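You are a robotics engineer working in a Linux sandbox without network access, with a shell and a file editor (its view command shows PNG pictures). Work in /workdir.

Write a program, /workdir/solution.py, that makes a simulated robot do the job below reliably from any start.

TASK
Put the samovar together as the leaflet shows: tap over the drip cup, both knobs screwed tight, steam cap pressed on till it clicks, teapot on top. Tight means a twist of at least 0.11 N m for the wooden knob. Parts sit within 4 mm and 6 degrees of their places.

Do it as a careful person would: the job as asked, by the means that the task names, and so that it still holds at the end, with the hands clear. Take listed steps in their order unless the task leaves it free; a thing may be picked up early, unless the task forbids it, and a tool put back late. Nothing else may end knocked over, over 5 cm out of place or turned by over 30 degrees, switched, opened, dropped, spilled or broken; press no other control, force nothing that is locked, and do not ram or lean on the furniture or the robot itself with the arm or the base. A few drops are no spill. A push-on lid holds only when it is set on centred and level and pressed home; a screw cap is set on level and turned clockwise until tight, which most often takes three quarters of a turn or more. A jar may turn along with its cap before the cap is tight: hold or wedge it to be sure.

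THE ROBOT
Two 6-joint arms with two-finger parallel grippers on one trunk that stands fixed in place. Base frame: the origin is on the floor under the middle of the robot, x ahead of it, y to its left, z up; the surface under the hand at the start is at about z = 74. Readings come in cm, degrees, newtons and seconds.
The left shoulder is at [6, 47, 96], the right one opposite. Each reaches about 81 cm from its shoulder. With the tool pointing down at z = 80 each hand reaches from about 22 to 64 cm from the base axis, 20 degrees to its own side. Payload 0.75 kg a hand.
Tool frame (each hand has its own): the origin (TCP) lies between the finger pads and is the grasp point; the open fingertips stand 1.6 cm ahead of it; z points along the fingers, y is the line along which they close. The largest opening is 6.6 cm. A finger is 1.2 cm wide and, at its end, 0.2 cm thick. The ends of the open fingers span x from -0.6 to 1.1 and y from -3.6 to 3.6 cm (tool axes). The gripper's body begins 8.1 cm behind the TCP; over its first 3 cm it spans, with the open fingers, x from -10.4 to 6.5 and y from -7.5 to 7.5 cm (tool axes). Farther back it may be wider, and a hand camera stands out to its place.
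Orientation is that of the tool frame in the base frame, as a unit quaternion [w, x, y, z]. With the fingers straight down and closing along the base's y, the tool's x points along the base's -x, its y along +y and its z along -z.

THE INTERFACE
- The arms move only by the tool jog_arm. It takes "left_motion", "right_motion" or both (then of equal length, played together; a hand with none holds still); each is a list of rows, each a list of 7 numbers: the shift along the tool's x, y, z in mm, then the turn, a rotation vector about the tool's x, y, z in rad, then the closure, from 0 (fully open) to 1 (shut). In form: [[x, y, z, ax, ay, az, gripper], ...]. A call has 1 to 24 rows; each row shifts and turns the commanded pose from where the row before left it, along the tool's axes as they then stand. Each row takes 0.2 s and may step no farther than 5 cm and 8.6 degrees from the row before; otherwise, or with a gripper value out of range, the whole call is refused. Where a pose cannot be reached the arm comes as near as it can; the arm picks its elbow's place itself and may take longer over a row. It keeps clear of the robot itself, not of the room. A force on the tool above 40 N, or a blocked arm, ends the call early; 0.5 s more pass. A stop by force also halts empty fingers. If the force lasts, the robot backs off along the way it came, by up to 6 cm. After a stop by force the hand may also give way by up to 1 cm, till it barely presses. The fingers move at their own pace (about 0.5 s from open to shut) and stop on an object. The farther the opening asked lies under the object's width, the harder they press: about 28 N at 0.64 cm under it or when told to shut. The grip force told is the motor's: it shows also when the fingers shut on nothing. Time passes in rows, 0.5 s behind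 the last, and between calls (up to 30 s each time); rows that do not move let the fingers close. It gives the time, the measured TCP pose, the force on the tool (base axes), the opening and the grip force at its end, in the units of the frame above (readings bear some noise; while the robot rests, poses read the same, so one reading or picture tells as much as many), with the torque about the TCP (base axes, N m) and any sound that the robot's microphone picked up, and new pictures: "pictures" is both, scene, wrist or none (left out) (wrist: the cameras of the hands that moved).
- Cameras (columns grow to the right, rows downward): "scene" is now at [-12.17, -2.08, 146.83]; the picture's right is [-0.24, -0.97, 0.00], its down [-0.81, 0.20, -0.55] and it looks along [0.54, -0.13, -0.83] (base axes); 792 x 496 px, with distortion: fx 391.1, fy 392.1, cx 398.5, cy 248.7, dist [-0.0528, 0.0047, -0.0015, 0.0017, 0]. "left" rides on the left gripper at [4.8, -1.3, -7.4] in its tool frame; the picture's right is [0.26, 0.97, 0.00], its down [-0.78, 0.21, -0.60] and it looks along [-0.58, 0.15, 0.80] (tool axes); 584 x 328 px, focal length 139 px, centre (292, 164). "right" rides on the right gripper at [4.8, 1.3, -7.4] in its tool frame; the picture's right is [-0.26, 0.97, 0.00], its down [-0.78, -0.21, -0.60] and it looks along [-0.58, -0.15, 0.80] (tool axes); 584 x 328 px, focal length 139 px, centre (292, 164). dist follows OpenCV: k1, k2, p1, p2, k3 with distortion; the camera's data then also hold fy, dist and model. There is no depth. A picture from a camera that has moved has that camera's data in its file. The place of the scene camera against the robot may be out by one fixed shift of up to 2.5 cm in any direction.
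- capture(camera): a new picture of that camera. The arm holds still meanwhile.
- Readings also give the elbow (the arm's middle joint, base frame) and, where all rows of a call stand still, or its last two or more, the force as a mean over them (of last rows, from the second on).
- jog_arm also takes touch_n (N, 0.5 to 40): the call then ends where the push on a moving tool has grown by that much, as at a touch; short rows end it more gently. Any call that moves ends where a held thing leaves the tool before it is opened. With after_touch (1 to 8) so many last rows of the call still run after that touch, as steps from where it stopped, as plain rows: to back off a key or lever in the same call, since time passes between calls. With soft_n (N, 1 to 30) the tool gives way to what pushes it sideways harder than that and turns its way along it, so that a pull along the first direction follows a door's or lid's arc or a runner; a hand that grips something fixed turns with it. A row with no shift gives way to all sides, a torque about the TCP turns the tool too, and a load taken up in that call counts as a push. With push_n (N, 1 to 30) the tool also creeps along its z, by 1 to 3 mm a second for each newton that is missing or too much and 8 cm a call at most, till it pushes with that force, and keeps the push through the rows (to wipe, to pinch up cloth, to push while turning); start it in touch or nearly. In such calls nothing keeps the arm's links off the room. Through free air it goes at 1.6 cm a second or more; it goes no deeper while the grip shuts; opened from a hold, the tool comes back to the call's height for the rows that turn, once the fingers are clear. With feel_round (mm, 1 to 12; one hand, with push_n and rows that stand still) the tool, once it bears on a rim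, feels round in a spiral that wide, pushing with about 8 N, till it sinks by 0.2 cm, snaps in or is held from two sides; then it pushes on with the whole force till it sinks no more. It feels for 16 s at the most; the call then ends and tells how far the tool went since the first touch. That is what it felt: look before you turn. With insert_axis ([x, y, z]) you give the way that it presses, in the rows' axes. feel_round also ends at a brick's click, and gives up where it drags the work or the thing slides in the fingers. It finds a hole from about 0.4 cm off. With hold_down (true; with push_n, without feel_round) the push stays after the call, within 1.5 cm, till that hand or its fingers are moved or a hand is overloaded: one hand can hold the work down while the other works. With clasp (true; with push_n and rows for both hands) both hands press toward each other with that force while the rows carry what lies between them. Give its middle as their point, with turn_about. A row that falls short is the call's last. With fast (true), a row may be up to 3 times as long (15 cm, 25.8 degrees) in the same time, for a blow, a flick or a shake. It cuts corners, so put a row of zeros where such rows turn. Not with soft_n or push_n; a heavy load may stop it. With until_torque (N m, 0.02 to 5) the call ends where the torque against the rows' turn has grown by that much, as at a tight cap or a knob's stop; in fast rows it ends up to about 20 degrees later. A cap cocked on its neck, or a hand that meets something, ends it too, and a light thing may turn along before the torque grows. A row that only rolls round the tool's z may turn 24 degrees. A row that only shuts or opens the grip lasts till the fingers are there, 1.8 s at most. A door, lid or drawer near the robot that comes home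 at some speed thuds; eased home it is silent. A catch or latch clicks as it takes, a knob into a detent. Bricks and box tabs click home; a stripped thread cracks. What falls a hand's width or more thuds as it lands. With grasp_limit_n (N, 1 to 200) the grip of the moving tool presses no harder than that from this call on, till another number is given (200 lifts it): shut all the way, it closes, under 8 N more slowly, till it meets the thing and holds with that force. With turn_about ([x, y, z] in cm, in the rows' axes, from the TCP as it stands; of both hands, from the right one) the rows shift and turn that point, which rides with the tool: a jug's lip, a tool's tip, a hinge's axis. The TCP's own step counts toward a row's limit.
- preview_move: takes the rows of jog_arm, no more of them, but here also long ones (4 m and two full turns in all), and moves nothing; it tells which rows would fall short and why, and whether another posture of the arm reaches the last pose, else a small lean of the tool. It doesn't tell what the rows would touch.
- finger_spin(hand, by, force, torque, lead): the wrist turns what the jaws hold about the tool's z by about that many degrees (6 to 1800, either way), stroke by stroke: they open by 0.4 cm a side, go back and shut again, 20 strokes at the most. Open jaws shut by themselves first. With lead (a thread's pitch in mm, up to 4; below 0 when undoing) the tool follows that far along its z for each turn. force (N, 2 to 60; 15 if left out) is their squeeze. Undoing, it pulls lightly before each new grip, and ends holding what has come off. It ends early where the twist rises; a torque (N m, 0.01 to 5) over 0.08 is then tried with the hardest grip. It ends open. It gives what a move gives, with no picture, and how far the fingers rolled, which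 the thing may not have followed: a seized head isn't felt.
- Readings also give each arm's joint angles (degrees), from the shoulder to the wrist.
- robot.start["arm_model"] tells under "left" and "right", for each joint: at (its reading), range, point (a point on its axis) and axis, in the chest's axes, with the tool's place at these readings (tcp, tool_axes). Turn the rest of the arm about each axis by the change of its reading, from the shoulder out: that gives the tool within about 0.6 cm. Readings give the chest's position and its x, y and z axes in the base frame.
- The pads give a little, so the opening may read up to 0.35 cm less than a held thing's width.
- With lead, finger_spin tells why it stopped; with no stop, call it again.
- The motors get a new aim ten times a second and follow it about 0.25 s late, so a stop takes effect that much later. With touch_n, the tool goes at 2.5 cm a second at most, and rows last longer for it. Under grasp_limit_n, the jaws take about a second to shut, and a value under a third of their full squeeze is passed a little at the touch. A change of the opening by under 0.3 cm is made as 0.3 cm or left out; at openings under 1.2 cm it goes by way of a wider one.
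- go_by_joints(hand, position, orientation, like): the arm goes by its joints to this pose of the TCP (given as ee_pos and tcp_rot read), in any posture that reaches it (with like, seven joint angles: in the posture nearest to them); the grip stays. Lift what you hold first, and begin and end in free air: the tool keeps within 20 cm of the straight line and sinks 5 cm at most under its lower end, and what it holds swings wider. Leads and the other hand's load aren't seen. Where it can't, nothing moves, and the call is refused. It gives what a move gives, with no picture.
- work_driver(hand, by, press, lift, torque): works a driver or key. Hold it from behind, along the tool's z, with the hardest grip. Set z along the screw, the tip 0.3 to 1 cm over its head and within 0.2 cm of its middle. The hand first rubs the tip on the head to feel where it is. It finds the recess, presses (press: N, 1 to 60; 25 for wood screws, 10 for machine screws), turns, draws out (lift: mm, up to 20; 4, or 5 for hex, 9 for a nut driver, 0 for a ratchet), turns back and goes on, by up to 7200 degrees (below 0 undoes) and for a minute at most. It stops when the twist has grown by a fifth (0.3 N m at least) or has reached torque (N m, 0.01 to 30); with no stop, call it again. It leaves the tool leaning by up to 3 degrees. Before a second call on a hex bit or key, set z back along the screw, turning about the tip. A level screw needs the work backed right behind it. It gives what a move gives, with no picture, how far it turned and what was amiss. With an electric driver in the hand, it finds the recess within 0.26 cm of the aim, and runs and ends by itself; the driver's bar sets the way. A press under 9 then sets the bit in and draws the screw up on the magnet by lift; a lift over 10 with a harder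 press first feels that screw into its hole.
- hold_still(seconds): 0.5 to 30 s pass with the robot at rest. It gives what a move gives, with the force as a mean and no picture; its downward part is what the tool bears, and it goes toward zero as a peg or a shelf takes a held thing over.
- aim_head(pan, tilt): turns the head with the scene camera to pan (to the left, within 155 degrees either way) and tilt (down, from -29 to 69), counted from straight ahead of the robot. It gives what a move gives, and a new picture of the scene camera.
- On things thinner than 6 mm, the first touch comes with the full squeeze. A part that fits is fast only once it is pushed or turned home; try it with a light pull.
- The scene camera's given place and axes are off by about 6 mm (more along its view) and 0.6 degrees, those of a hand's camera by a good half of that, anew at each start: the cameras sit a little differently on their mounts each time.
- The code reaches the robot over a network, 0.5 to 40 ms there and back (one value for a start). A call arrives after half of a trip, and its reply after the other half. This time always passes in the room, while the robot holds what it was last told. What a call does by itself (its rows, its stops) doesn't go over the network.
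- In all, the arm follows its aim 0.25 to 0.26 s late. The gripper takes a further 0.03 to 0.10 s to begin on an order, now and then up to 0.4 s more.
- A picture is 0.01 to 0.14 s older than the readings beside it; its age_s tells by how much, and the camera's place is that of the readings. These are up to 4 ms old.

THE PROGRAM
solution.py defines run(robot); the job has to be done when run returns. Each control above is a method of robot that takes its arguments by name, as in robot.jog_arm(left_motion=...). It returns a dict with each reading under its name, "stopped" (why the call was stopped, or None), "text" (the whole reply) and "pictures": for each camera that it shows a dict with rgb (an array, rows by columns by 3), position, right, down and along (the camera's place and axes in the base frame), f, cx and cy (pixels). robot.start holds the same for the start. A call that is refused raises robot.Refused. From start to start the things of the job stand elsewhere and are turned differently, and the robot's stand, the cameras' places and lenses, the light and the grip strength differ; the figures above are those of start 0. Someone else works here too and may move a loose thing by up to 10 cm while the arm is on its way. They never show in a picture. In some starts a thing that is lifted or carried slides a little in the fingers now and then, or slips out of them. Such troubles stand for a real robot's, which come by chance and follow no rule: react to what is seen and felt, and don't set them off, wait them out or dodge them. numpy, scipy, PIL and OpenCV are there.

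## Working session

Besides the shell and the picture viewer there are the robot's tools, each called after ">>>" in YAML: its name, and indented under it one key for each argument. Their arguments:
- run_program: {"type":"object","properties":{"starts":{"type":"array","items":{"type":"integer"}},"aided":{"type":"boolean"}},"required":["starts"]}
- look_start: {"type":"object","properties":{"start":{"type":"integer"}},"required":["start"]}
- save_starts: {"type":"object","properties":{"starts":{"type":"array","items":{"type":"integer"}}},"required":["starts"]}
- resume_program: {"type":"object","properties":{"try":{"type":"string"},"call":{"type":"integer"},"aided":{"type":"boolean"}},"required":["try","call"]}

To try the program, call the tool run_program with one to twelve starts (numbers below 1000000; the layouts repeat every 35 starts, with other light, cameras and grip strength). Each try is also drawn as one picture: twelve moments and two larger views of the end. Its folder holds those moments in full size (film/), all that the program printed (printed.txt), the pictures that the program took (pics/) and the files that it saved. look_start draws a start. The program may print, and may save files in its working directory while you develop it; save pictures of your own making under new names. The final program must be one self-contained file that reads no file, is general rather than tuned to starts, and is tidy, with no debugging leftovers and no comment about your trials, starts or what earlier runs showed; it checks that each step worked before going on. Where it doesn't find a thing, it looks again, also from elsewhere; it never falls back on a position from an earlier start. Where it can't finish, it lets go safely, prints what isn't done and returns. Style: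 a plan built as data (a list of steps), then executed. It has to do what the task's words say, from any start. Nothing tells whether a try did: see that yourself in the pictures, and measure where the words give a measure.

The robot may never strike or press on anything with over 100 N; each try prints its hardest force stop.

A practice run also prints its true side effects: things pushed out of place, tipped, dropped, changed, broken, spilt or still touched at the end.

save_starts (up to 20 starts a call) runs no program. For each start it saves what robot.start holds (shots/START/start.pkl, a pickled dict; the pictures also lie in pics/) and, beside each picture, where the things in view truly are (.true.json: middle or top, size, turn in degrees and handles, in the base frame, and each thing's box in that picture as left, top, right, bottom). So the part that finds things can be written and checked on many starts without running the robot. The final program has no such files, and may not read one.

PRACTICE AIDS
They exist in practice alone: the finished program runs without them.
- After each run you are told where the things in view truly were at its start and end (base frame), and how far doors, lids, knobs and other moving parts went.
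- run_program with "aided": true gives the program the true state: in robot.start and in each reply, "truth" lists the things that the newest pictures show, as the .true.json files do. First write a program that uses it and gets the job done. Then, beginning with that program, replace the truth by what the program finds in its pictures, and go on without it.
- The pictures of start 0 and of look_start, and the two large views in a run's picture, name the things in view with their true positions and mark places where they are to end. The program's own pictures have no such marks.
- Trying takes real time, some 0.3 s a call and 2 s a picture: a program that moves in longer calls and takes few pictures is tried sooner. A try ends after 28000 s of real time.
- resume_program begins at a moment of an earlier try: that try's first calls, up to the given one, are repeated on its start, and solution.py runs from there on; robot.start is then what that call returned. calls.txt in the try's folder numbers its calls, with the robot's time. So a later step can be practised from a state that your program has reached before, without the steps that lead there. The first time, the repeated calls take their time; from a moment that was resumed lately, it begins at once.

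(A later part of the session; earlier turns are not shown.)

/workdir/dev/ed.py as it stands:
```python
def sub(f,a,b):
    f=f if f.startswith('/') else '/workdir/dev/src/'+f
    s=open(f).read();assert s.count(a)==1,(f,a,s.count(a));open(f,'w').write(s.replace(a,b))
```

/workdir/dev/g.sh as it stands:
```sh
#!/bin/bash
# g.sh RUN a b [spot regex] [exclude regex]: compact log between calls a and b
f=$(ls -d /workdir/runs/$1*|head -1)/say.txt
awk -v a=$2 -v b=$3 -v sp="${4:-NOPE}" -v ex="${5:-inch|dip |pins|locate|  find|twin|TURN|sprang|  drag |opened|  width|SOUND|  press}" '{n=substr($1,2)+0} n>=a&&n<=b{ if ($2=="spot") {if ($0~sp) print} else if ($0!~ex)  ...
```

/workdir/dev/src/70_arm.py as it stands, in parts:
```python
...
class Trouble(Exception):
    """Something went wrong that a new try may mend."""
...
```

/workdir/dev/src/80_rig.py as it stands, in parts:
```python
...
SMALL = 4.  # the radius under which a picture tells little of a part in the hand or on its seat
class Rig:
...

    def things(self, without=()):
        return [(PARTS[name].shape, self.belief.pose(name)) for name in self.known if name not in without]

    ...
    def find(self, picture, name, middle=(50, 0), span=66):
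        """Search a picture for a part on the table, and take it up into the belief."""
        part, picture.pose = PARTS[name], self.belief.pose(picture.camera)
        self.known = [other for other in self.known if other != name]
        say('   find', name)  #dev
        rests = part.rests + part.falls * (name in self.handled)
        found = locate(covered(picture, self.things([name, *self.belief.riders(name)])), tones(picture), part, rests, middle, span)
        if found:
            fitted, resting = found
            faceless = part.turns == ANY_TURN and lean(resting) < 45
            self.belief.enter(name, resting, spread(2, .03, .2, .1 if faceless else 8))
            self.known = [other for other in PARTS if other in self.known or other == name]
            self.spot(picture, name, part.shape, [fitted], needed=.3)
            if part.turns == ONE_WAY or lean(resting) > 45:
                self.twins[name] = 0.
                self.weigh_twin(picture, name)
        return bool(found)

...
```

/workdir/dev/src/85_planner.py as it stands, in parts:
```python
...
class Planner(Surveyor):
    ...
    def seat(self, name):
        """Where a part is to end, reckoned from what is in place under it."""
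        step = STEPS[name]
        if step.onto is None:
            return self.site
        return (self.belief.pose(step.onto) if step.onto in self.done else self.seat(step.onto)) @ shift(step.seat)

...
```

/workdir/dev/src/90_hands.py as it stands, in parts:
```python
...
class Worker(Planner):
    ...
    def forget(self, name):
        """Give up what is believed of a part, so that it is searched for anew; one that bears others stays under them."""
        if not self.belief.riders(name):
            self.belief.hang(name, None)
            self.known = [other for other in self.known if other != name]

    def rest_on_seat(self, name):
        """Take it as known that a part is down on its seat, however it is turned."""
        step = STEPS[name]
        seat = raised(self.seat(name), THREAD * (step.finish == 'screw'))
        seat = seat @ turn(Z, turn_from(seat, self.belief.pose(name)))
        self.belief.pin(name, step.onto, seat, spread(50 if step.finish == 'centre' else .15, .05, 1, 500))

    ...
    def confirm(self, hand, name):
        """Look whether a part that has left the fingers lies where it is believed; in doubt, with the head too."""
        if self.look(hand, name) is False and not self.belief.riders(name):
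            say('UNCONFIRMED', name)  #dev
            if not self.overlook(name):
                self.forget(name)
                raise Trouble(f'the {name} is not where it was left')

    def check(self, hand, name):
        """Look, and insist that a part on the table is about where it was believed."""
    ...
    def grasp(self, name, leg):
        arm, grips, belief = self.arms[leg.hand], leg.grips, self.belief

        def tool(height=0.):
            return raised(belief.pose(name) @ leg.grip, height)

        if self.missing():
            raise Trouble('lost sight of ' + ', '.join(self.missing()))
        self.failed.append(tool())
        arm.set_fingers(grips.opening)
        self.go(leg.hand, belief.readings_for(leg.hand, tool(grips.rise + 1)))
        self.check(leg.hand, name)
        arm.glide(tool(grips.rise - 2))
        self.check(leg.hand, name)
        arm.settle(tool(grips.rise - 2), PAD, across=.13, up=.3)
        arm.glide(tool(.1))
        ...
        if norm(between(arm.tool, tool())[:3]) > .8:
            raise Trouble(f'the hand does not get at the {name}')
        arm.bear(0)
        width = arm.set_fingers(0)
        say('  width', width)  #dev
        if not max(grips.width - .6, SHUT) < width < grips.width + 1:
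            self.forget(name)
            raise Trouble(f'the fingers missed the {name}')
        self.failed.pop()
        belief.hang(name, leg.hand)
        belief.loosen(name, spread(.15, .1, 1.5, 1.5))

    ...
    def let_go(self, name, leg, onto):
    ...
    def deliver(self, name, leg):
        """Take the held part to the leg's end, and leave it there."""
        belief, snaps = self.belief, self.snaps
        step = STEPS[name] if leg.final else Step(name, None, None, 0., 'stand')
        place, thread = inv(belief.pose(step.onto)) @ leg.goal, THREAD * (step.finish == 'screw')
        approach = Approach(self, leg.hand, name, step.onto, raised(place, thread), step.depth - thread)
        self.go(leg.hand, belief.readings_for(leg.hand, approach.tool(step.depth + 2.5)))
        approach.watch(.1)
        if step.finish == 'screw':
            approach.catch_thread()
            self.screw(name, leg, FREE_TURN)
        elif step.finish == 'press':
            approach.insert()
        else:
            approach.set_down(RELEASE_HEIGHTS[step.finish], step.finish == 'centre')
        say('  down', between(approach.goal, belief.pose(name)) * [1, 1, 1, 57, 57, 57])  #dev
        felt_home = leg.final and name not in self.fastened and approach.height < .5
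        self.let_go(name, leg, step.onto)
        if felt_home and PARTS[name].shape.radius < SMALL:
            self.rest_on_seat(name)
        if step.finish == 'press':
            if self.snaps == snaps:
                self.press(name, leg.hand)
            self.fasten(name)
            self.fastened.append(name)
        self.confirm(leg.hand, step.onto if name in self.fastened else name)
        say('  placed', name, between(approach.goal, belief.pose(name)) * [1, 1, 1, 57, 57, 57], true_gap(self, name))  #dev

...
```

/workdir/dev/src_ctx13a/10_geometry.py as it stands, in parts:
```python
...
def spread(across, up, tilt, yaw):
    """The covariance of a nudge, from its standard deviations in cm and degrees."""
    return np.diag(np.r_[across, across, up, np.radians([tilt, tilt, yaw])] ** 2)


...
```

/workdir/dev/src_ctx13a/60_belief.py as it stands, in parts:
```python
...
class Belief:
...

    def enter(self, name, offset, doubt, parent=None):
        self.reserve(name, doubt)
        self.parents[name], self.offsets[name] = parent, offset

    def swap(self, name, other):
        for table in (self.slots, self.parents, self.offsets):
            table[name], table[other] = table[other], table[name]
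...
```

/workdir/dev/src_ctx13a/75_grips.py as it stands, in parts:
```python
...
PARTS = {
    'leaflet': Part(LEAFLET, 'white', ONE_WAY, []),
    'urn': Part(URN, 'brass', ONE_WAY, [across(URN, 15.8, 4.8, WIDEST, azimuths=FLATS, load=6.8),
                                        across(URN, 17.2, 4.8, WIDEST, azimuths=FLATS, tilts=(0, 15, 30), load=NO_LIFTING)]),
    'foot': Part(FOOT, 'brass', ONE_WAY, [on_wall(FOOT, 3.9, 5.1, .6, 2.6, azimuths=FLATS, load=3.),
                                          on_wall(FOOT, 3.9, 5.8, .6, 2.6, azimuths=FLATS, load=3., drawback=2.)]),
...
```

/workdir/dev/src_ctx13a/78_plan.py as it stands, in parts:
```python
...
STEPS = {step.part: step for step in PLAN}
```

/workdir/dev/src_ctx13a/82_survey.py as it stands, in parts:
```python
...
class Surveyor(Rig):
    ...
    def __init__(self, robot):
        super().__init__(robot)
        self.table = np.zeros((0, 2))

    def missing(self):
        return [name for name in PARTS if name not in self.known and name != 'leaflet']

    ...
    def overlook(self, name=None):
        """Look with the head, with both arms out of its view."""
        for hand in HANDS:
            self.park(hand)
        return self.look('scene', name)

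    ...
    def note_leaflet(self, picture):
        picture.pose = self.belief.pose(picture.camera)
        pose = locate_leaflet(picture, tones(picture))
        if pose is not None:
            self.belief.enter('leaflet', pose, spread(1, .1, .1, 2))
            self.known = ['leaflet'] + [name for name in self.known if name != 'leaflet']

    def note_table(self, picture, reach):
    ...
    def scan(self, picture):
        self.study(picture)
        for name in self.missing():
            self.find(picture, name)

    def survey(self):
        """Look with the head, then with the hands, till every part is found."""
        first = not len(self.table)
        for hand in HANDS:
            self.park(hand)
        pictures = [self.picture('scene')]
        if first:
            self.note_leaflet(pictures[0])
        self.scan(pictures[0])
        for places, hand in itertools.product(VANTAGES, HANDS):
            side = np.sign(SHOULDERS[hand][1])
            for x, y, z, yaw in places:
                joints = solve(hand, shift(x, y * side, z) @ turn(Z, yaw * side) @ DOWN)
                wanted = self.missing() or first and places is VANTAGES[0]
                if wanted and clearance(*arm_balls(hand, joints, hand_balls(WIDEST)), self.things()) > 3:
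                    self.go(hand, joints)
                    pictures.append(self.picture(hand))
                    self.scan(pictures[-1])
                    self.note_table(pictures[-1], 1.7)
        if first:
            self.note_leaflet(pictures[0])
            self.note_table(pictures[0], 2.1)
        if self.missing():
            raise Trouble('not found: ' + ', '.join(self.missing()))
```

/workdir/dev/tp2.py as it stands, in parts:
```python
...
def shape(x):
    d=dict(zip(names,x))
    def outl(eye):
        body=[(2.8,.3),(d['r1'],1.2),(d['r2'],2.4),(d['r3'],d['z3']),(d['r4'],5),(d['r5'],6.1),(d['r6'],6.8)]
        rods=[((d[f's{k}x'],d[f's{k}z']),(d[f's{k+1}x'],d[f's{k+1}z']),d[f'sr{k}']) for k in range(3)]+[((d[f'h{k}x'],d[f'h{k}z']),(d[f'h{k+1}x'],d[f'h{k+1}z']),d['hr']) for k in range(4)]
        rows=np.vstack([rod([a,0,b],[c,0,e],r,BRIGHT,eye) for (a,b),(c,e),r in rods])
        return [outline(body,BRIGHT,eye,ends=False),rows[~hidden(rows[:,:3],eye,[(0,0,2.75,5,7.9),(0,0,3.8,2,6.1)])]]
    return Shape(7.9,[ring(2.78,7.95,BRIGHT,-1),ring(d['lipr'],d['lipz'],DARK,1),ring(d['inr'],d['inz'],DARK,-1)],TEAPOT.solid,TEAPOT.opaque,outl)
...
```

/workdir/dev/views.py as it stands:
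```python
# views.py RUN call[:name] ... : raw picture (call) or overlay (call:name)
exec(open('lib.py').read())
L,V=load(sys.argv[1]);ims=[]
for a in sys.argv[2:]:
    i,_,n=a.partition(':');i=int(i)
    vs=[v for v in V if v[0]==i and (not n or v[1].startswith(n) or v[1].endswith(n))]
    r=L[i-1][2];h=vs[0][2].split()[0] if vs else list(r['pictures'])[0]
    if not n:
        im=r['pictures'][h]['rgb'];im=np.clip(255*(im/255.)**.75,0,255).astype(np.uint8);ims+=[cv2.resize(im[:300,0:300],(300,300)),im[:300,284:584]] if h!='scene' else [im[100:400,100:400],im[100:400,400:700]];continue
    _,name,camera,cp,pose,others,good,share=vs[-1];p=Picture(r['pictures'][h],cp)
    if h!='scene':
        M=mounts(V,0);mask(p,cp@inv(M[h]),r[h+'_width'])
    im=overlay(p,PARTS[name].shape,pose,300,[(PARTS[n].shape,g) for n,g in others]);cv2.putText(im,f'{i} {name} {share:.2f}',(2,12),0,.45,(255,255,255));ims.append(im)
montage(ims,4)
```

```bash
cd /workdir/dev; cat > e_.py <<'E'
from ed import sub
sub('90_hands.py',"""            if not self.overlook(name):
                self.forget(name)
""","""            if not self.overlook(name):
                if self.belief.parents[name]:
                    self.last_seats[name] = self.belief.offsets[name]
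                self.forget(name)
""")
sub('90_hands.py',"""        self.failed.pop()
""","""        self.failed.pop()
        self.last_seats.pop(name, None)
""")
sub('90_hands.py',"""        felt_home = leg.final and name not in self.fastened and approach.height < .5
        self.let_go(name, leg, step.onto)
        if felt_home and PARTS[name].shape.radius < SMALL:
            self.rest_on_seat(name)
""","""        felt_home = leg.final and approach.height < .5 and PARTS[name].shape.radius < SMALL
        self.let_go(name, leg, step.onto)
        if felt_home and name not in self.fastened:
            self.rest_on_seat(name)
""")
sub('90_hands.py',"""        self.confirm(leg.hand, step.onto if name in self.fastened else name)
""","""        (self.look if felt_home else self.confirm)(leg.hand, step.onto if name in self.fastened else name)
""")
sub('82_survey.py',"""        self.table = np.zeros((0, 2))
""","""        self.table, self.last_seats = np.zeros((0, 2)), {}
""")
sub('82_survey.py','''        """Look with the head, then with the hands, till every part is found."""
''','''        """Look with the head, then with the hands, till every part is found; one that was left on its seat may still be there."""
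''')
sub('82_survey.py',"""        if self.missing():
            raise Trouble('not found""","""        for name in self.missing():
            if name in self.last_seats:
                print(f'The {name} shows nowhere else, so it is taken to be on its seat.')
                self.enter(name, self.last_seats[name], spread(.15, .05, 1, 2), STEPS[name].onto)
        if self.missing():
            raise Trouble('not found""")
sub('80_rig.py',"""            self.belief.enter(name, resting, spread(2, .03, .2, .1 if faceless else 8))
            self.known = [other for other in PARTS if other in self.known or other == name]
""","""            self.enter(name, resting, spread(2, .03, .2, .1 if faceless else 8))
""")
sub('80_rig.py',"""    def things(self, without=()):
""","""    def enter(self, name, offset, doubt, parent=None):
        self.belief.enter(name, offset, doubt, parent)
        self.known = [other for other in PARTS if other in self.known or other == name]

    def things(self, without=()):
""")
sub('82_survey.py',"""            self.belief.enter('leaflet', pose, spread(1, .1, .1, 2))
            self.known = ['leaflet'] + [name for name in self.known if name != 'leaflet']
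""","""            self.enter('leaflet', pose, spread(1, .1, .1, 2))
""")
E
python3 e_.py; ./build.sh main.py last.py; for s in 171 176; do grep -n "TROUBLE" ../runs/038_start$s/say.txt; done
```

```text
832:[628] TROUBLE the second knob does not show where it was
458:[284] TROUBLE the tap key does not show where it was
```

```bash
cd /workdir/dev; ./g.sh 038_start171 622 645 "knob" "inch|dip |pins|locate|twin|TURN|sprang|  drag |opened|  width|turn |misfit|yaw doubt"| cut -c1-150; ./g.sh 038_start176 275 305 "key" "inch|dip |pins|locate|twin|TURN|sprang|  drag |opened|  width|turn |misfit|yaw doubt"| cut -c1-150; python3 views.py 038_start176 284:"tap key" 284
```

```text
[623] spot first knob ok d71 sh0.77 n61/61 sur0.1 [-0. 0. -0.04] [0. -0.1 0.] tf [-0.97 0.45 0.09] yaw 21 tilt 0
[623] spot second knob ok d94 sh0.81 n48/48 sur0.2 [-0.02 -0.01 -0.04] [-0. -0.1 -0.] tf [-0.97 0.5 0.04] yaw 163 tilt 0
[623] STEP second knob t 988.1
[623] LEG second knob left cost 0.5 True [40. 27. 74.] -> [29. 2. 93.] yaw -65 lean 0 tilt 0
[626] spot second knob ok d17 sh0.68 n58/58 sur0.1 [0.01 0.02 -0.06] [0. -0.1 -0.] tf [-1. 0.47 0.05] yaw 163 tilt 0
[628] spot second knob BAD d14 sh0.00 n62/62 sur0.0 [0. 0. 0.] [0. 0. 0.] tf [9.45 0.89 1.26] yaw -164 tilt 89
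[628] VANISHED second knob
[628] find second knob
[628] TROUBLE the second knob does not show where it was
[630] STEP second knob t 1000.2
[632] spot first knob ok d71 sh0.77 n61/61 sur0.1 [-0. 0. -0.03] [0. -0.1 0.] tf [-0.96 0.45 0.09] yaw 21 tilt 0
[632] find second knob
[632] spot second knob ok d98 sh0.80 n81/81 sur0.0 [0.01 0.06 -0.01] [-0. -0. -1.9] tf [0.73 2.19 0.01] yaw 91 tilt 92
[632] LEG second knob left cost 11.2 False [49. 26. 75.] -> [49. 39. 75.] yaw -116 lean 92 tilt 2
[635] spot second knob ok d15 sh0.74 n75/76 sur0.8 [0.08 -0.03 -0.15] [-0. 0.2 0.2] tf [0.65 2.21 0.15] yaw 90 tilt 92
[637] spot second knob ok d12 sh0.74 n76/76 sur1.0 [0.04 0.03 -0.14] [0.1 0.3 -0.4] tf [0.7 2.2 0.14] yaw 93 tilt 92
[638] pick second knob left miss [0.09 -0.07 -0.09 -0.01 -0.01 -0.] [-25.5 45.71 78.04 3.44 61.5 -21.2] T c [49.7, 26.5, 75.2] tilt 92 yaw -92.0 be [-
[643] spot second knob ok d9 sh0.84 n55/54 sur0.3 [-0.01 0.05 -0.05] [0.1 1.1 -0.9] tf [0.83 2.21 0.05] yaw 91 tilt 91
[643] in hand [0.11 0.02 0.07 0.42 1.06 0.59] T c [49.9, 26.6, 78.4] tilt 91 yaw -93.0 be [-0.83 -2.23 -0.01]
[643] safe way True
[645] spot second knob ok d9 sh0.83 n55/55 sur0.0 [-0. 0.01 -0.03] [0.3 -0.1 -0.] tf [-1.95 2.91 -0.] yaw 82 tilt 91
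[276] placed urn [-0.01 0.06 0.01 -0.07 -0.27 -0.11] T c [35.1, 2.2, 88.3] tilt 0 yaw -92.0 be [-0.72 -0.08 -0.]
[279] spot key block ok d98 sh0.99 n27/27 sur0.1 [-0.01 -0.02 -0.02] [0. 0. -0.2] tf [0.6 0.22 0.02] yaw 180 tilt 0
[279] STEP tap key t 482.2
[279] LEG tap key left cost 1.9 True [39. 45. 74.] -> [26. 2. 84.] yaw 88 lean 0 tilt 0
[282] spot tap key BAD d20 sh0.37 n77/78 sur0.2 [-0. 0.06 0.02] [-0.1 0. 0.8] tf [0.61 0.13 -0.09] yaw 179 tilt 0
[282] spot tap key BAD d20 sh0.36 n77/78 sur0.1 [0.02 0.08 0.03] [-0.1 -0. 3.6] tf [0.59 0.11 -0.1] yaw 176 tilt 0
[282] spot tap key ok d20 sh0.36 n77/78 sur0.2 [-0. 0.06 0.02] [-0.1 0. 0.8] tf [0.62 0.13 -0.08] yaw 179 tilt 0
[284] spot tap key BAD d17 sh0.41 n83/82 sur0.9 [0.11 -0.05 0.1] [0.1 0.1 -1.] tf [0.5 0.23 -0.16] yaw -180 tilt 0
[284] spot tap key BAD d17 sh0.36 n81/81 sur0.1 [-0.03 0.06 0.04] [-0.2 0.1 0.5] tf [0.64 0.12 -0.1] yaw 179 tilt 0
[284] spot tap key BAD d17 sh0.34 n81/81 sur0.2 [-0.02 0.03 0.01] [-0.2 0.2 0.1] tf [0.63 0.15 -0.08] yaw 179 tilt 0
[284] find tap key
[284] TROUBLE the tap key does not show where it was
[286] STEP tap key t 495.2
[288] spot key block ok d98 sh0.99 n27/27 sur0.0 [-0.01 -0.01 -0.01] [0. -0. -0.] tf [0.6 0.2 0.01] yaw 179 tilt 0
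[288] find tap key
[288] spot tap key ok d100 sh0.83 n87/88 sur0.1 [0. -0.01 0.01] [0.1 0.2 -0.2] tf [0.56 0.06 -0.06] yaw -179 tilt 0
[288] LEG tap key left cost 1.9 True [39. 45. 74.] -> [26. 2. 84.] yaw -92 lean 0 tilt 0
[292] spot key block ok d20 sh0.88 n38/38 sur0.4 [-0.02 0.06 0.09] [-0. -0. -0.4] tf [0.61 0.14 -0.08] yaw 180 tilt 0
[292] spot tap key ok d20 sh0.66 n77/76 sur0.7 [-0.04 -0.06 0.07] [0. -0.5 -0.1] tf [0.6 0.11 -0.12] yaw -179 tilt 0
[294] spot key block ok d17 sh0.95 n38/38 sur0.5 [0.02 0.04 0.11] [-0.1 -0.1 -0.2] tf [0.59 0.15 -0.1] yaw 180 tilt 0
[294] spot tap key ok d17 sh0.55 n77/79 sur0.2 [-0.01 -0.03 0.04] [0. -0.3 0.2] tf [0.63 0.14 -0.09] yaw -179 tilt 0
[295] pick tap key left miss [0.09 -0.11 -0.09 -0. 0. -0.] [-2.66 16.43 125.42 1.22 36.1 -116.21] T c [39.6, 45.5, 77.1] tilt 0 yaw -66.0 be [-0.64 -0
[300] spot key block ok d17 sh0.98 n38/38 sur1.0 [0.05 0.05 0.16] [-0.1 -0.1 -0.] tf [0.56 0.12 -0.16] yaw 180 tilt 0
[300] spot tap key ok d14 sh0.46 n49/48 sur0.1 [0.05 -0. 0.03] [0.1 -0.6 -0.3] tf [0.51 0.15 -0.07] yaw -180 tilt 1
[300] in hand [0.15 -0.06 0.08 0.66 0.16 0.03] T c [39.5, 45.5, 80.2] tilt 1 yaw -67.0 be [-0.52 -0.14 0.04]
[300] safe way True
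[304] spot tap key BAD d14 sh0.32 n48/49 sur0.5 [-0.04 -0.02 -0.05] [-1.1 0.4 -0.2] tf [0.63 0.05 -0.32] yaw -179 tilt 1
[304] spot tap key BAD d14 sh0.35 n53/49 sur0.8 [0.04 0.45 -0.09] [-0. -0.7 0.3] tf [0.56 -0.42 -0.28] yaw -180 tilt 1
```

View /workdir/v.png

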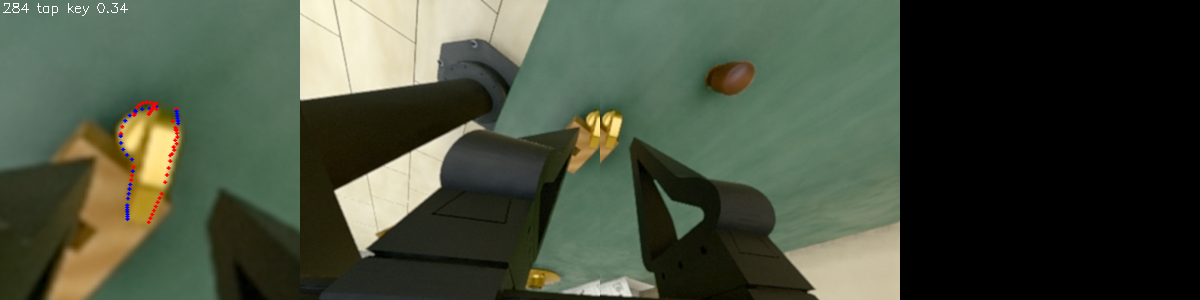

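>>> run_program:
  starts: [199,200,201,202,203,204,205,206,207,208,209,210]
  aided: true

```text
start 199: the program ran to its end; ended at 1304 s after 828 calls; force stops 0; side effects: none; picture: runs/039_start199/film.png
truly, at the start (base frame, cm): samovar foot middle [60.3, 19.0, 77.1], turned 63.0 degrees; ash pan middle [30.6, 26.0, 75.0], turned -165.0 degrees; iron grate middle [22.5, -11.5, 75.4], turned -88.0 degrees; samovar urn middle [56.7, 46.3, 82.9], turned 168.0 degrees; ring lid middle [47.1, -14.2, 75.7], turned 178.0 degrees; samovar crown middle [50.4, -35.6, 76.2], turned -145.0 degrees; small teapot middle [34.4, -36.2, 77.9], turned -70.0 degrees; small teapot lid middle [30.7, -12.3, 75.6], turned -8.0 degrees; tap key middle [27.0, 35.0, 77.1], turned 16.0 degrees; wooden knob middle [37.5, 15.2, 75.2], turned 84.0 degrees; wooden knob middle [21.7, 53.8, 75.2], turned 175.0 degrees; steam cap middle [33.2, 3.1, 75.0], turned -158.0 degrees; key block middle [25.0, 46.0, 75.1], turned -90.0 degrees; leaflet middle [73.1, -17.6, 87.3], turned -96.0 degrees
truly, at the end (base frame, cm): samovar foot middle [33.6, 1.9, 77.1], turned 64.0 degrees; samovar urn middle [31.5, 2.9, 88.3], turned 64.0 degrees; ring lid middle [28.3, 4.5, 93.5], turned 62.0 degrees; samovar crown middle [28.3, 4.5, 97.4], turned -7.0 degrees; small teapot middle [28.2, 4.6, 102.3], turned 65.0 degrees; small teapot lid middle [28.2, 4.6, 107.2], turned -125.0 degrees; tap key middle [39.1, -0.8, 86.7], turned 64.0 degrees; wooden knob middle [25.4, -1.0, 94.6], turned -111.0 degrees; wooden knob middle [31.2, 9.9, 94.6], turned -95.0 degrees; steam cap middle [33.4, 1.7, 93.9], turned -81.0 degrees; key block middle [25.0, 46.0, 75.1], turned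 -90.0 degrees
foot: the first knob has moved
The samovar is put together.

start 200: the program ran to its end; ended at 1311 s after 827 calls; force stops 0; side effects: none; picture: runs/039_start200/film.png
truly, at the start (base frame, cm): samovar foot middle [43.1, 6.0, 77.1], turned -90.0 degrees; ash pan middle [30.4, 19.9, 75.0], turned -15.0 degrees; iron grate middle [35.4, -11.8, 75.4], turned 104.0 degrees; samovar urn middle [61.3, 29.4, 82.9], turned -74.0 degrees; ring lid middle [51.9, -14.0, 75.7], turned -92.0 degrees; samovar crown middle [55.1, -31.1, 76.2], turned -119.0 degrees; small teapot middle [38.4, -33.9, 77.9], turned 112.0 degrees; small teapot lid middle [25.5, -28.0, 75.6], turned 117.0 degrees; tap key middle [25.5, 29.9, 77.1], turned -127.0 degrees; wooden knob middle [27.6, -5.9, 75.2], turned 109.0 degrees; wooden knob middle [39.1, 35.2, 75.2], turned 57.0 degrees; steam cap middle [56.0, -2.9, 75.0], turned 19.0 degrees; key block middle [30.0, 41.0, 75.1], turned -90.0 degrees
truly, at the end (base frame, cm): samovar foot middle [31.5, 1.8, 77.1], turned -91.0 degrees; samovar urn middle [33.8, 1.8, 88.3], turned -92.0 degrees; ring lid middle [37.6, 1.6, 93.5], turned -92.0 degrees; samovar crown middle [37.4, 1.6, 97.4], turned -18.0 degrees; small teapot middle [37.4, 1.7, 102.3], turned -92.0 degrees; small teapot lid middle [37.5, 1.8, 107.2], turned -20.0 degrees; tap key middle [25.3, 2.1, 86.7], turned -92.0 degrees; wooden knob middle [37.3, -4.6, 94.6], turned 120.0 degrees; wooden knob middle [37.8, 7.8, 94.6], turned -114.0 degrees; steam cap middle [31.8, 1.8, 93.9], turned -12.0 degrees; key block middle [30.0, 41.0, 75.1], turned -90.0 degrees
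The samovar is put together.

start 201: the program ran to its end; ended at 1269 s after 808 calls; force stops 0; side effects: none; picture: runs/039_start201/film.png
truly, at the start (base frame, cm): samovar foot middle [42.0, 8.9, 77.1], turned -95.0 degrees; ash pan middle [26.5, -5.4, 75.0], turned 6.0 degrees; iron grate middle [34.6, -13.7, 75.4], turned 2.0 degrees; samovar urn middle [52.8, 33.6, 82.9], turned -93.0 degrees; ring lid middle [53.6, -8.9, 75.7], turned -96.0 degrees; samovar crown middle [50.3, -27.5, 76.2], turned 165.0 degrees; small teapot middle [35.8, -37.9, 77.9], turned -77.0 degrees; small teapot lid middle [35.8, -24.8, 75.6], turned 4.0 degrees; tap key middle [29.4, 50.5, 77.1], turned -158.0 degrees; wooden knob middle [44.3, 52.0, 75.2], turned 149.0 degrees; wooden knob middle [24.5, 6.1, 75.2], turned 37.0 degrees; steam cap middle [25.9, 14.4, 75.0], turned 35.0 degrees; key block middle [30.0, 41.0, 75.1], turned -90.0 degrees
truly, at the end (base frame, cm): samovar foot middle [30.3, 5.5, 77.1], turned -111.0 degrees; samovar urn middle [32.4, 4.8, 88.3], turned -111.0 degrees; ring lid middle [35.8, 3.5, 93.5], turned -109.0 degrees; samovar crown middle [35.9, 3.5, 97.4], turned 102.0 degrees; small teapot middle [35.9, 3.4, 102.3], turned -111.0 degrees; small teapot lid middle [35.9, 3.6, 107.2], turned -152.0 degrees; tap key middle [24.5, 7.9, 86.7], turned 67.0 degrees; wooden knob middle [37.8, 9.4, 94.6], turned -164.0 degrees; wooden knob middle [33.8, -2.4, 94.6], turned 91.0 degrees; steam cap middle [30.3, 5.4, 93.9], turned 64.0 degrees; key block middle [30.0, 41.0, 75.1], turned -90.0 degrees
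The samovar is put together.

start 202: the program ran to its end; ended at 1313 s after 868 calls; force stops 0; side effects: none; picture: runs/039_start202/film.png
truly, at the start (base frame, cm): samovar foot middle [49.0, 10.6, 77.1], turned -89.0 degrees; ash pan middle [29.9, 12.4, 75.0], turned 132.0 degrees; iron grate middle [36.6, -10.0, 75.4], turned 8.0 degrees; samovar urn middle [52.8, 38.4, 82.9], turned 0.0 degrees; ring lid middle [51.7, -7.6, 75.7], turned 12.0 degrees; samovar crown middle [59.5, -33.5, 76.2], turned 42.0 degrees; small teapot middle [40.4, -34.1, 77.9], turned -33.0 degrees; small teapot lid middle [30.6, -20.5, 75.6], turned 87.0 degrees; tap key middle [32.0, 56.4, 77.1], turned -10.0 degrees; wooden knob middle [29.2, 49.6, 75.2], turned -92.0 degrees; wooden knob middle [35.9, 22.0, 75.2], turned 138.0 degrees; steam cap middle [42.8, -22.4, 75.0], turned 116.0 degrees; key block middle [35.0, 46.0, 75.1], turned -90.0 degrees
truly, at the end (base frame, cm): samovar foot middle [30.9, -0.1, 77.1], turned -74.0 degrees; samovar urn middle [32.9, 0.5, 88.3], turned -77.0 degrees; ring lid middle [36.6, 1.2, 93.5], turned -76.0 degrees; samovar crown middle [36.6, 1.3, 97.4], turned 90.0 degrees; small teapot middle [36.6, 1.2, 102.3], turned -75.0 degrees; small teapot lid middle [36.7, 1.3, 107.2], turned -3.0 degrees; tap key middle [24.7, -1.5, 86.7], turned -76.0 degrees; wooden knob middle [35.1, 7.2, 94.6], turned -86.0 degrees; wooden knob middle [38.1, -4.8, 94.6], turned 40.0 degrees; steam cap middle [31.0, -0.2, 93.9], turned -50.0 degrees; key block middle [35.0, 46.0, 75.1], turned -90.0 degrees
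The samovar is put together.

start 203: the program ran to its end; ended at 1315 s after 840 calls; force stops 0; side effects: none; picture: runs/039_start203/film.png
truly, at the start (base frame, cm): samovar foot middle [53.5, 5.8, 77.1], turned -121.0 degrees; ash pan middle [38.6, -20.2, 75.0], turned -144.0 degrees; iron grate middle [29.7, -14.5, 75.4], turned -95.0 degrees; samovar urn middle [52.5, 36.6, 82.9], turned 77.0 degrees; ring lid middle [53.8, -16.2, 75.7], turned -179.0 degrees; samovar crown middle [51.3, -31.9, 76.2], turned 167.0 degrees; small teapot middle [38.9, -35.7, 77.9], turned 81.0 degrees; small teapot lid middle [26.1, -29.2, 75.6], turned 62.0 degrees; tap key middle [34.5, 38.6, 77.1], turned -8.0 degrees; wooden knob middle [36.6, -2.9, 75.2], turned 17.0 degrees; wooden knob middle [32.5, 14.2, 75.2], turned 62.0 degrees; steam cap middle [27.5, -41.0, 75.0], turned 180.0 degrees; key block middle [30.0, 36.0, 75.1], turned -90.0 degrees
truly, at the end (base frame, cm): samovar foot middle [30.6, 4.7, 77.1], turned -121.0 degrees; samovar urn middle [32.5, 3.7, 88.3], turned -121.0 degrees; ring lid middle [35.8, 1.7, 93.5], turned -119.0 degrees; samovar crown middle [35.7, 1.7, 97.4], turned -75.0 degrees; small teapot middle [35.9, 2.1, 102.3], turned -120.0 degrees; small teapot lid middle [35.9, 2.1, 107.2], turned -133.0 degrees; tap key middle [25.2, 7.9, 86.7], turned 59.0 degrees; wooden knob middle [32.8, -3.8, 94.6], turned 51.0 degrees; wooden knob middle [38.8, 7.1, 94.6], turned -152.0 degrees; steam cap middle [30.7, 4.5, 93.9], turned 90.0 degrees; key block middle [30.0, 36.0, 75.1], turned -90.0 degrees
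The samovar is put together.

start 204: the program ran to its end; ended at 1376 s after 880 calls; force stops 0; side effects: none; picture: runs/039_start204/film.png
truly, at the start (base frame, cm): samovar foot middle [52.5, 2.1, 77.1], turned 91.0 degrees; ash pan middle [23.0, 6.0, 75.0], turned -118.0 degrees; iron grate middle [31.9, -4.0, 75.4], turned 104.0 degrees; samovar urn middle [60.0, 27.5, 82.9], turned 156.0 degrees; ring lid middle [37.1, -21.2, 75.7], turned -93.0 degrees; samovar crown middle [53.3, -34.9, 76.2], turned -109.0 degrees; small teapot middle [38.3, -47.7, 77.9], turned 75.0 degrees; small teapot lid middle [21.5, -18.5, 75.6], turned -102.0 degrees; tap key middle [30.9, 34.2, 77.1], turned 82.0 degrees; wooden knob middle [29.8, 23.3, 75.2], turned -165.0 degrees; wooden knob middle [31.5, 8.0, 75.2], turned -140.0 degrees; steam cap middle [28.7, -32.6, 75.0], turned -15.0 degrees; key block middle [25.0, 36.0, 75.1], turned -90.0 degrees
truly, at the end (base frame, cm): samovar foot middle [40.9, 3.7, 77.1], turned 107.0 degrees; samovar urn middle [38.9, 3.1, 88.3], turned 106.0 degrees; ring lid middle [35.5, 2.1, 93.5], turned 107.0 degrees; samovar crown middle [35.4, 2.0, 97.4], turned 28.0 degrees; small teapot middle [35.5, 2.2, 102.3], turned 106.0 degrees; small teapot lid middle [35.6, 2.2, 107.2], turned 155.0 degrees; tap key middle [47.0, 5.5, 86.7], turned -74.0 degrees; wooden knob middle [33.6, 8.1, 94.6], turned -151.0 degrees; wooden knob middle [37.3, -3.8, 94.6], turned -52.0 degrees; key block middle [25.0, 36.0, 75.1], turned -90.0 degrees
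first knob: the first knob has moved
The samovar is put together.

start 205: the program ran to its end; ended at 1234 s after 804 calls; force stops 0; side effects: none; picture: runs/039_start205/film.png
truly, at the start (base frame, cm): samovar foot middle [48.7, 2.2, 77.1], turned -99.0 degrees; ash pan middle [35.6, -32.0, 75.0], turned 86.0 degrees; iron grate middle [37.9, -20.3, 75.4], turned -110.0 degrees; samovar urn middle [57.2, 30.0, 82.9], turned 154.0 degrees; ring lid middle [53.8, -22.1, 75.7], turned -97.0 degrees; samovar crown middle [54.7, -42.2, 76.2], turned 65.0 degrees; small teapot middle [30.8, -47.1, 77.9], turned -88.0 degrees; small teapot lid middle [28.9, -9.5, 75.6], turned 58.0 degrees; tap key middle [35.9, 20.2, 77.1], turned -89.0 degrees; wooden knob middle [29.2, 22.1, 75.2], turned -95.0 degrees; wooden knob middle [30.8, 1.3, 75.2], turned 108.0 degrees; steam cap middle [38.6, -13.1, 75.0], turned 33.0 degrees; key block middle [30.0, 36.0, 75.1], turned -90.0 degrees
truly, at the end (base frame, cm): samovar foot middle [33.5, 7.6, 77.1], turned -129.0 degrees; samovar urn middle [35.4, 6.3, 88.3], turned -131.0 degrees; ring lid middle [38.0, 3.8, 93.5], turned -131.0 degrees; samovar crown middle [38.2, 3.9, 97.4], turned 45.0 degrees; small teapot middle [38.0, 3.8, 102.3], turned -133.0 degrees; small teapot lid middle [37.9, 3.8, 107.2], turned -29.0 degrees; tap key middle [29.1, 12.0, 86.7], turned 49.0 degrees; wooden knob middle [42.1, 8.5, 94.6], turned 9.0 degrees; wooden knob middle [33.9, -0.9, 94.6], turned 12.0 degrees; steam cap middle [33.6, 7.6, 93.9], turned -90.0 degrees; key block middle [30.0, 36.0, 75.1], turned -90.0 degrees
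The samovar is put together.

start 206: the program ran to its end; ended at 1405 s after 908 calls; force stops 0; side effects: none; picture: runs/039_start206/film.png
truly, at the start (base frame, cm): samovar foot middle [71.2, 16.1, 77.1], turned 85.0 degrees; ash pan middle [50.0, 13.5, 75.0], turned 149.0 degrees; iron grate middle [32.2, -5.9, 75.4], turned 81.0 degrees; samovar urn middle [49.9, 41.6, 82.9], turned -176.0 degrees; ring lid middle [51.0, -4.7, 75.7], turned -90.0 degrees; samovar crown middle [55.9, -20.9, 76.2], turned -71.0 degrees; small teapot middle [31.8, -17.2, 77.9], turned -172.0 degrees; small teapot lid middle [31.6, 2.8, 75.6], turned 82.0 degrees; tap key middle [43.5, 57.9, 77.1], turned 8.0 degrees; wooden knob middle [25.8, 22.4, 75.2], turned -176.0 degrees; wooden knob middle [31.3, 12.8, 75.2], turned 161.0 degrees; steam cap middle [45.1, 22.9, 75.0], turned 94.0 degrees; key block middle [30.0, 51.0, 75.1], turned -90.0 degrees; leaflet middle [74.8, -15.0, 87.3], turned -90.0 degrees
truly, at the end (base frame, cm): samovar foot middle [34.6, 7.5, 77.1], turned 86.0 degrees; samovar urn middle [32.6, 7.6, 88.3], turned 86.0 degrees; ring lid middle [28.9, 7.9, 93.5], turned 86.0 degrees; samovar crown middle [28.9, 7.8, 97.4], turned -11.0 degrees; small teapot middle [29.2, 7.9, 102.3], turned 86.0 degrees; small teapot lid middle [29.2, 7.8, 107.2], turned -72.0 degrees; tap key middle [41.0, 7.0, 86.7], turned 85.0 degrees; wooden knob middle [28.5, 1.7, 94.6], turned 128.0 degrees; wooden knob middle [29.3, 14.1, 94.6], turned -153.0 degrees; key block middle [30.0, 51.0, 75.1], turned -90.0 degrees
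The samovar is put together.

start 207: the program ran to its end; ended at 2928 s after 1543 calls; force stops 0; side effects: none; picture: runs/039_start207/film.png
truly, at the start (base frame, cm): samovar foot middle [44.8, -3.7, 77.1], turned 12.0 degrees; ash pan middle [28.5, -18.2, 75.0], turned -145.0 degrees; iron grate middle [36.4, -29.5, 75.4], turned -125.0 degrees; samovar urn middle [54.9, 29.0, 82.9], turned -162.0 degrees; ring lid middle [57.1, -32.0, 75.7], turned -21.0 degrees; samovar crown middle [60.4, -51.8, 76.2], turned -70.0 degrees; small teapot middle [43.7, -54.4, 77.9], turned -106.0 degrees; small teapot lid middle [32.2, -45.1, 75.6], turned -101.0 degrees; tap key middle [31.8, 9.7, 77.1], turned -109.0 degrees; wooden knob middle [56.6, -2.6, 75.2], turned 65.0 degrees; wooden knob middle [66.6, -15.4, 75.2], turned -85.0 degrees; steam cap middle [59.2, -14.0, 75.0], turned -40.0 degrees; key block middle [35.0, 26.0, 75.1], turned -90.0 degrees
truly, at the end (base frame, cm): samovar foot middle [39.0, -1.2, 77.1], turned 29.0 degrees; samovar urn middle [38.1, 0.6, 88.3], turned 29.0 degrees; ring lid middle [36.4, 3.9, 93.5], turned 31.0 degrees; samovar crown middle [36.4, 3.9, 97.4], turned -41.0 degrees; small teapot middle [36.3, 4.0, 102.3], turned 18.0 degrees; small teapot lid middle [32.2, -45.1, 75.6], turned -101.0 degrees; tap key middle [48.0, -0.8, 74.8], turned 168.0 degrees; wooden knob middle [31.1, 0.7, 94.6], turned 13.0 degrees; steam cap middle [39.4, -1.1, 93.9], turned 5.0 degrees; key block middle [35.0, 26.0, 75.1], turned -90.0 degrees
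foot: the right arm was stopped: stopped in row 10 (right hand): the held thing left the tool; the commanded pose is now the measured one
urn: lost sight of urn
tap key: the right arm was stopped: stopped in row 12 (right hand): the held thing left the tool; the commanded pose is now the measured one
teapot: the left arm was stopped: stopped in row 5 (left hand): the held thing left the tool; the commanded pose is now the measured one
teapot: not found: teapot
teapot: not found: teapot
teapot: not found: teapot
teapot: not found: teapot
teapot: not found: teapot
teapot: not found: teapot
teapot: not found: teapot
teapot: not found: teapot
teapot: not found: teapot
Not done: teapot, teapot lid

start 208: the program ran to its end; ended at 1491 s after 913 calls; force stops 0; side effects: none; picture: runs/039_start208/film.png
truly, at the start (base frame, cm): samovar foot middle [55.7, 5.0, 77.1], turned 99.0 degrees; ash pan middle [36.7, 8.4, 75.0], turned -58.0 degrees; iron grate middle [43.3, -19.4, 75.4], turned 173.0 degrees; samovar urn middle [67.0, 41.7, 82.9], turned -143.0 degrees; ring lid middle [62.5, -14.7, 75.7], turned -94.0 degrees; samovar crown middle [58.6, -31.0, 76.2], turned -179.0 degrees; small teapot middle [43.5, -37.2, 77.9], turned 177.0 degrees; small teapot lid middle [62.0, -43.5, 75.6], turned -156.0 degrees; tap key middle [45.7, 44.2, 77.1], turned 147.0 degrees; wooden knob middle [36.9, 25.9, 75.2], turned -79.0 degrees; wooden knob middle [54.6, 18.4, 75.2], turned -151.0 degrees; steam cap middle [46.3, 19.7, 75.0], turned -44.0 degrees; key block middle [40.0, 41.0, 75.1], turned -90.0 degrees
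truly, at the end (base frame, cm): samovar foot middle [45.6, 12.7, 77.1], turned 99.0 degrees; samovar urn middle [43.5, 12.4, 88.3], turned 100.0 degrees; ring lid middle [39.8, 11.9, 93.5], turned 97.0 degrees; samovar crown middle [39.9, 11.8, 97.4], turned -71.0 degrees; small teapot middle [40.2, 12.1, 102.3], turned 100.0 degrees; small teapot lid middle [40.1, 12.1, 107.2], turned -42.0 degrees; tap key middle [51.8, 13.9, 86.7], turned -80.0 degrees; wooden knob middle [40.5, 5.7, 94.6], turned 70.0 degrees; wooden knob middle [39.1, 18.0, 94.6], turned 159.0 degrees; steam cap middle [45.6, 12.6, 93.9], turned -125.0 degrees; key block middle [40.0, 41.0, 75.1], turned -90.0 degrees
foot: the right arm was stopped: stopped in row 6 (right hand): the held thing left the tool; the commanded pose is now the measured one
foot: the left arm was stopped: stopped in row 17 (left hand): the held thing left the tool; the commanded pose is now the measured one
The samovar is put together.

start 209: the program ran to its end; ended at 1272 s after 818 calls; force stops 0; side effects: none; picture: runs/039_start209/film.png
truly, at the start (base frame, cm): samovar foot middle [41.2, 10.5, 77.1], turned -95.0 degrees; ash pan middle [27.1, -8.8, 75.0], turned -89.0 degrees; iron grate middle [34.5, -18.8, 75.4], turned -115.0 degrees; samovar urn middle [61.4, 41.1, 82.9], turned -97.0 degrees; ring lid middle [54.8, -9.7, 75.7], turned -109.0 degrees; samovar crown middle [54.9, -27.5, 76.2], turned 120.0 degrees; small teapot middle [39.7, -40.6, 77.9], turned -70.0 degrees; small teapot lid middle [24.3, -23.3, 75.6], turned -92.0 degrees; tap key middle [30.2, 48.8, 77.1], turned -125.0 degrees; wooden knob middle [25.2, 0.0, 75.2], turned -92.0 degrees; wooden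 knob middle [63.8, 8.3, 75.2], turned -57.0 degrees; steam cap middle [34.6, 20.3, 75.0], turned 1.0 degrees; key block middle [30.0, 41.0, 75.1], turned -90.0 degrees
truly, at the end (base frame, cm): samovar foot middle [31.0, 4.0, 77.1], turned -110.0 degrees; ash pan middle [36.5, 1.8, 77.2], turned 147.0 degrees; iron grate middle [36.5, 1.9, 79.8], turned 134.0 degrees; samovar urn middle [33.0, 3.3, 88.3], turned -112.0 degrees; ring lid middle [36.6, 2.0, 93.5], turned -111.0 degrees; samovar crown middle [36.4, 1.8, 97.4], turned -142.0 degrees; small teapot middle [36.5, 1.8, 102.3], turned -111.0 degrees; small teapot lid middle [36.5, 1.9, 107.2], turned 171.0 degrees; tap key middle [25.2, 6.6, 86.7], turned 68.0 degrees; wooden knob middle [34.4, -3.8, 94.6], turned 58.0 degrees; wooden knob middle [38.9, 7.7, 94.6], turned -119.0 degrees; steam cap middle [31.2, 4.0, 93.9], turned 68.0 degrees; key block middle [30.0, 41.0, 75.1], turned -90.0 degrees
The samovar is put together.

start 210: the program ran to its end; ended at 1321 s after 860 calls; force stops 0; side effects: none; picture: runs/039_start210/film.png
truly, at the start (base frame, cm): samovar foot middle [43.6, -3.5, 77.1], turned -94.0 degrees; ash pan middle [33.3, -17.0, 75.0], turned 45.0 degrees; iron grate middle [34.0, -26.5, 75.4], turned -90.0 degrees; samovar urn middle [64.2, 21.4, 82.9], turned 72.0 degrees; ring lid middle [49.3, -22.4, 75.7], turned -106.0 degrees; samovar crown middle [54.1, -45.6, 76.2], turned -54.0 degrees; small teapot middle [36.0, -52.8, 77.9], turned -168.0 degrees; small teapot lid middle [24.9, -34.7, 75.6], turned 122.0 degrees; tap key middle [39.6, 27.8, 77.1], turned 54.0 degrees; wooden knob middle [33.3, 9.0, 75.2], turned 133.0 degrees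; wooden knob middle [26.3, -10.9, 75.2], turned 72.0 degrees; steam cap middle [62.4, -2.8, 75.0], turned 96.0 degrees; key block middle [30.0, 31.0, 75.1], turned -90.0 degrees; leaflet middle [75.5, -29.0, 87.3], turned -91.0 degrees
truly, at the end (base frame, cm): samovar foot middle [30.3, -0.4, 77.1], turned -79.0 degrees; samovar urn middle [32.4, 0.1, 88.3], turned -79.0 degrees; ring lid middle [36.0, 0.7, 93.5], turned -79.0 degrees; samovar crown middle [36.0, 0.8, 97.4], turned 64.0 degrees; small teapot middle [36.1, 0.7, 102.3], turned -78.0 degrees; small teapot lid middle [36.1, 0.8, 107.2], turned -1.0 degrees; tap key middle [24.1, -1.6, 86.7], turned -77.0 degrees; wooden knob middle [34.8, 6.7, 94.6], turned 173.0 degrees; wooden knob middle [37.2, -5.4, 94.6], turned 5.0 degrees; steam cap middle [30.3, -0.5, 93.9], turned 34.0 degrees; key block middle [30.0, 31.0, 75.1], turned -90.0 degrees
The samovar is put together.
```

```bash
cd /workdir/dev; cat fin.py; python3 fin.py 039 | sed 's/ z[-0-9.]*//g; s/ t0//g' | cut -c1-200; grep -n "STEP\|TROUBLE\|UNCONF" ../runs/039_start207/say.txt | cut -c1-110 | head -24
```

```text
# fin.py RUN: final true misfits from the last truth in the log
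exec(open('lib.py').read())
for d in sorted(glob.glob('/workdir/runs/'+sys.argv[1]+'*')):
    try: L,V=pickle.load(open(d+'/log.pkl','rb'))
    except: continue
    T={}
    for l in L[-60:]:
        if l:
            for t in l[2].get('truth',[]): T[t['name']]=t
    P={TN[n]:(tpose(t),t) for n,t in T.items() if n in TN};out=[]
    for n,on in (('urn','foot'),('tap key','urn'),('ring lid','urn'),('crown','ring lid'),('teapot','crown'),('teapot','urn'),('teapot lid','teapot')):
        if n in P and on in P:
            o=inv(P[on][0])@P[n][0];s=STEPS[n].seat
            out.append(f"{n[-6:]}/{on[-4:]} {norm(o[:2,3]-s[:2]):.2f} z{o[2,3]-s[2]:.1f} y{heading(o[:3,0]):.0f} t{P[n][1]['tilt']}")
    print(d[-3:],' | '.join(out))
199 urn/foot 0.23 y-0 | ap key/urn 0.01 y-0 | ng lid/urn 0.23 y-2 | crown/ lid 0.00 y-69 | teapot/rown 0.14 y72 | teapot/urn 0.09 y1 | ot lid/apot 0.10 y170
200 urn/foot 0.20 y-1 | ap key/urn 0.06 y0 | ng lid/urn 0.07 y0 | crown/ lid 0.20 y74 | teapot/rown 0.20 y-74 | teapot/urn 0.24 y0 | ot lid/apot 0.10 y72
201 urn/foot 0.15 y-0 | ap key/urn 0.07 y178 | ng lid/urn 0.16 y2 | crown/ lid 0.10 y-149 | teapot/rown 0.04 y147 | teapot/urn 0.06 y-0 | ot lid/apot 0.11 y-41
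202 urn/foot 0.17 y-3 | ap key/urn 0.10 y1 | ng lid/urn 0.15 y1 | crown/ lid 0.10 y166 | teapot/rown 0.03 y-165 | teapot/urn 0.06 y2 | ot lid/apot 0.13 y72
203 urn/foot 0.13 y0 | ap key/urn 0.16 y-180 | ng lid/urn 0.06 y2 | crown/ lid 0.10 y44 | teapot/rown 0.55 y-45 | teapot/urn 0.48 y1 | ot lid/apot 0.10 y-13
204 urn/foot 0.08 y-1 | ap key/urn 0.07 y-180 | ng lid/urn 0.26 y1 | crown/ lid 0.14 y-79 | teapot/rown 0.16 y78 | teapot/urn 0.29 y0 | ot lid/apot 0.12 y49
205 urn/foot 0.20 y-2 | ap key/urn 0.17 y180 | ng lid/urn 0.27 y-0 | crown/ lid 0.22 y176 | teapot/rown 0.13 y-178 | teapot/urn 0.21 y-2 | ot lid/apot 0.18 y104
206 urn/foot 0.11 y0 | ap key/urn 0.03 y-1 | ng lid/urn 0.10 y0 | crown/ lid 0.10 y-97 | teapot/rown 0.29 y97 | teapot/urn 0.39 y0 | ot lid/apot 0.01 y-158
207 urn/foot 0.12 y0 | ap key/urn 10.34 y-41 t99 | ng lid/urn 0.14 y2 | crown/ lid 0.00 y-72 | teapot/rown 0.21 y59 | teapot/urn 0.07 y-11 | ot lid/apot 49.23 y-119
208 urn/foot 0.04 y1 | ap key/urn 0.04 y-180 | ng lid/urn 0.17 y-3 | crown/ lid 0.14 y-168 | teapot/rown 0.38 y171 | teapot/urn 0.53 y-0 | ot lid/apot 0.15 y-142
209 urn/foot 0.11 y-2 | ap key/urn 0.14 y-180 | ng lid/urn 0.15 y1 | crown/ lid 0.28 y-31 | teapot/rown 0.16 y31 | teapot/urn 0.02 y1 | ot lid/apot 0.04 y-78
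210 urn/foot 0.11 y-0 | ap key/urn 0.09 y2 | ng lid/urn 0.18 y-0 | crown/ lid 0.10 y143 | teapot/rown 0.08 y-142 | teapot/urn 0.06 y1 | ot lid/apot 0.02 y77
3:[3] STEP foot t 4.5
316:[181] TROUBLE the right arm was stopped: stopped in row 10 (right hand): the held thing left the tool; the
317:[184] STEP foot t 335.0
436:[273] STEP ash pan t 513.1
470:[307] STEP grate t 578.3
522:[353] STEP urn t 637.8
530:[357] TROUBLE lost sight of urn
531:[359] STEP urn t 654.4
624:[406] STEP tap key t 730.0
654:[420] TROUBLE the right arm was stopped: stopped in row 12 (right hand): the held thing left the tool; the
655:[423] STEP tap key t 756.3
800:[517] STEP ring lid t 864.8
909:[589] STEP first knob t 965.5
1109:[792] STEP second knob t 1225.8
1273:[946] STEP steam cap t 1440.2
1351:[993] STEP crown t 1502.3
1413:[1039] STEP teapot t 1562.5
1521:[1109] TROUBLE the left arm was stopped: stopped in row 5 (left hand): the held thing left the tool; the 
1522:[1111] STEP teapot t 1664.8
1618:[1159] TROUBLE not found: teapot
1630:[1162] STEP teapot t 1810.2
1730:[1208] TROUBLE not found: teapot
1731:[1209] STEP teapot t 1945.5
1837:[1256] TROUBLE not found: teapot
```

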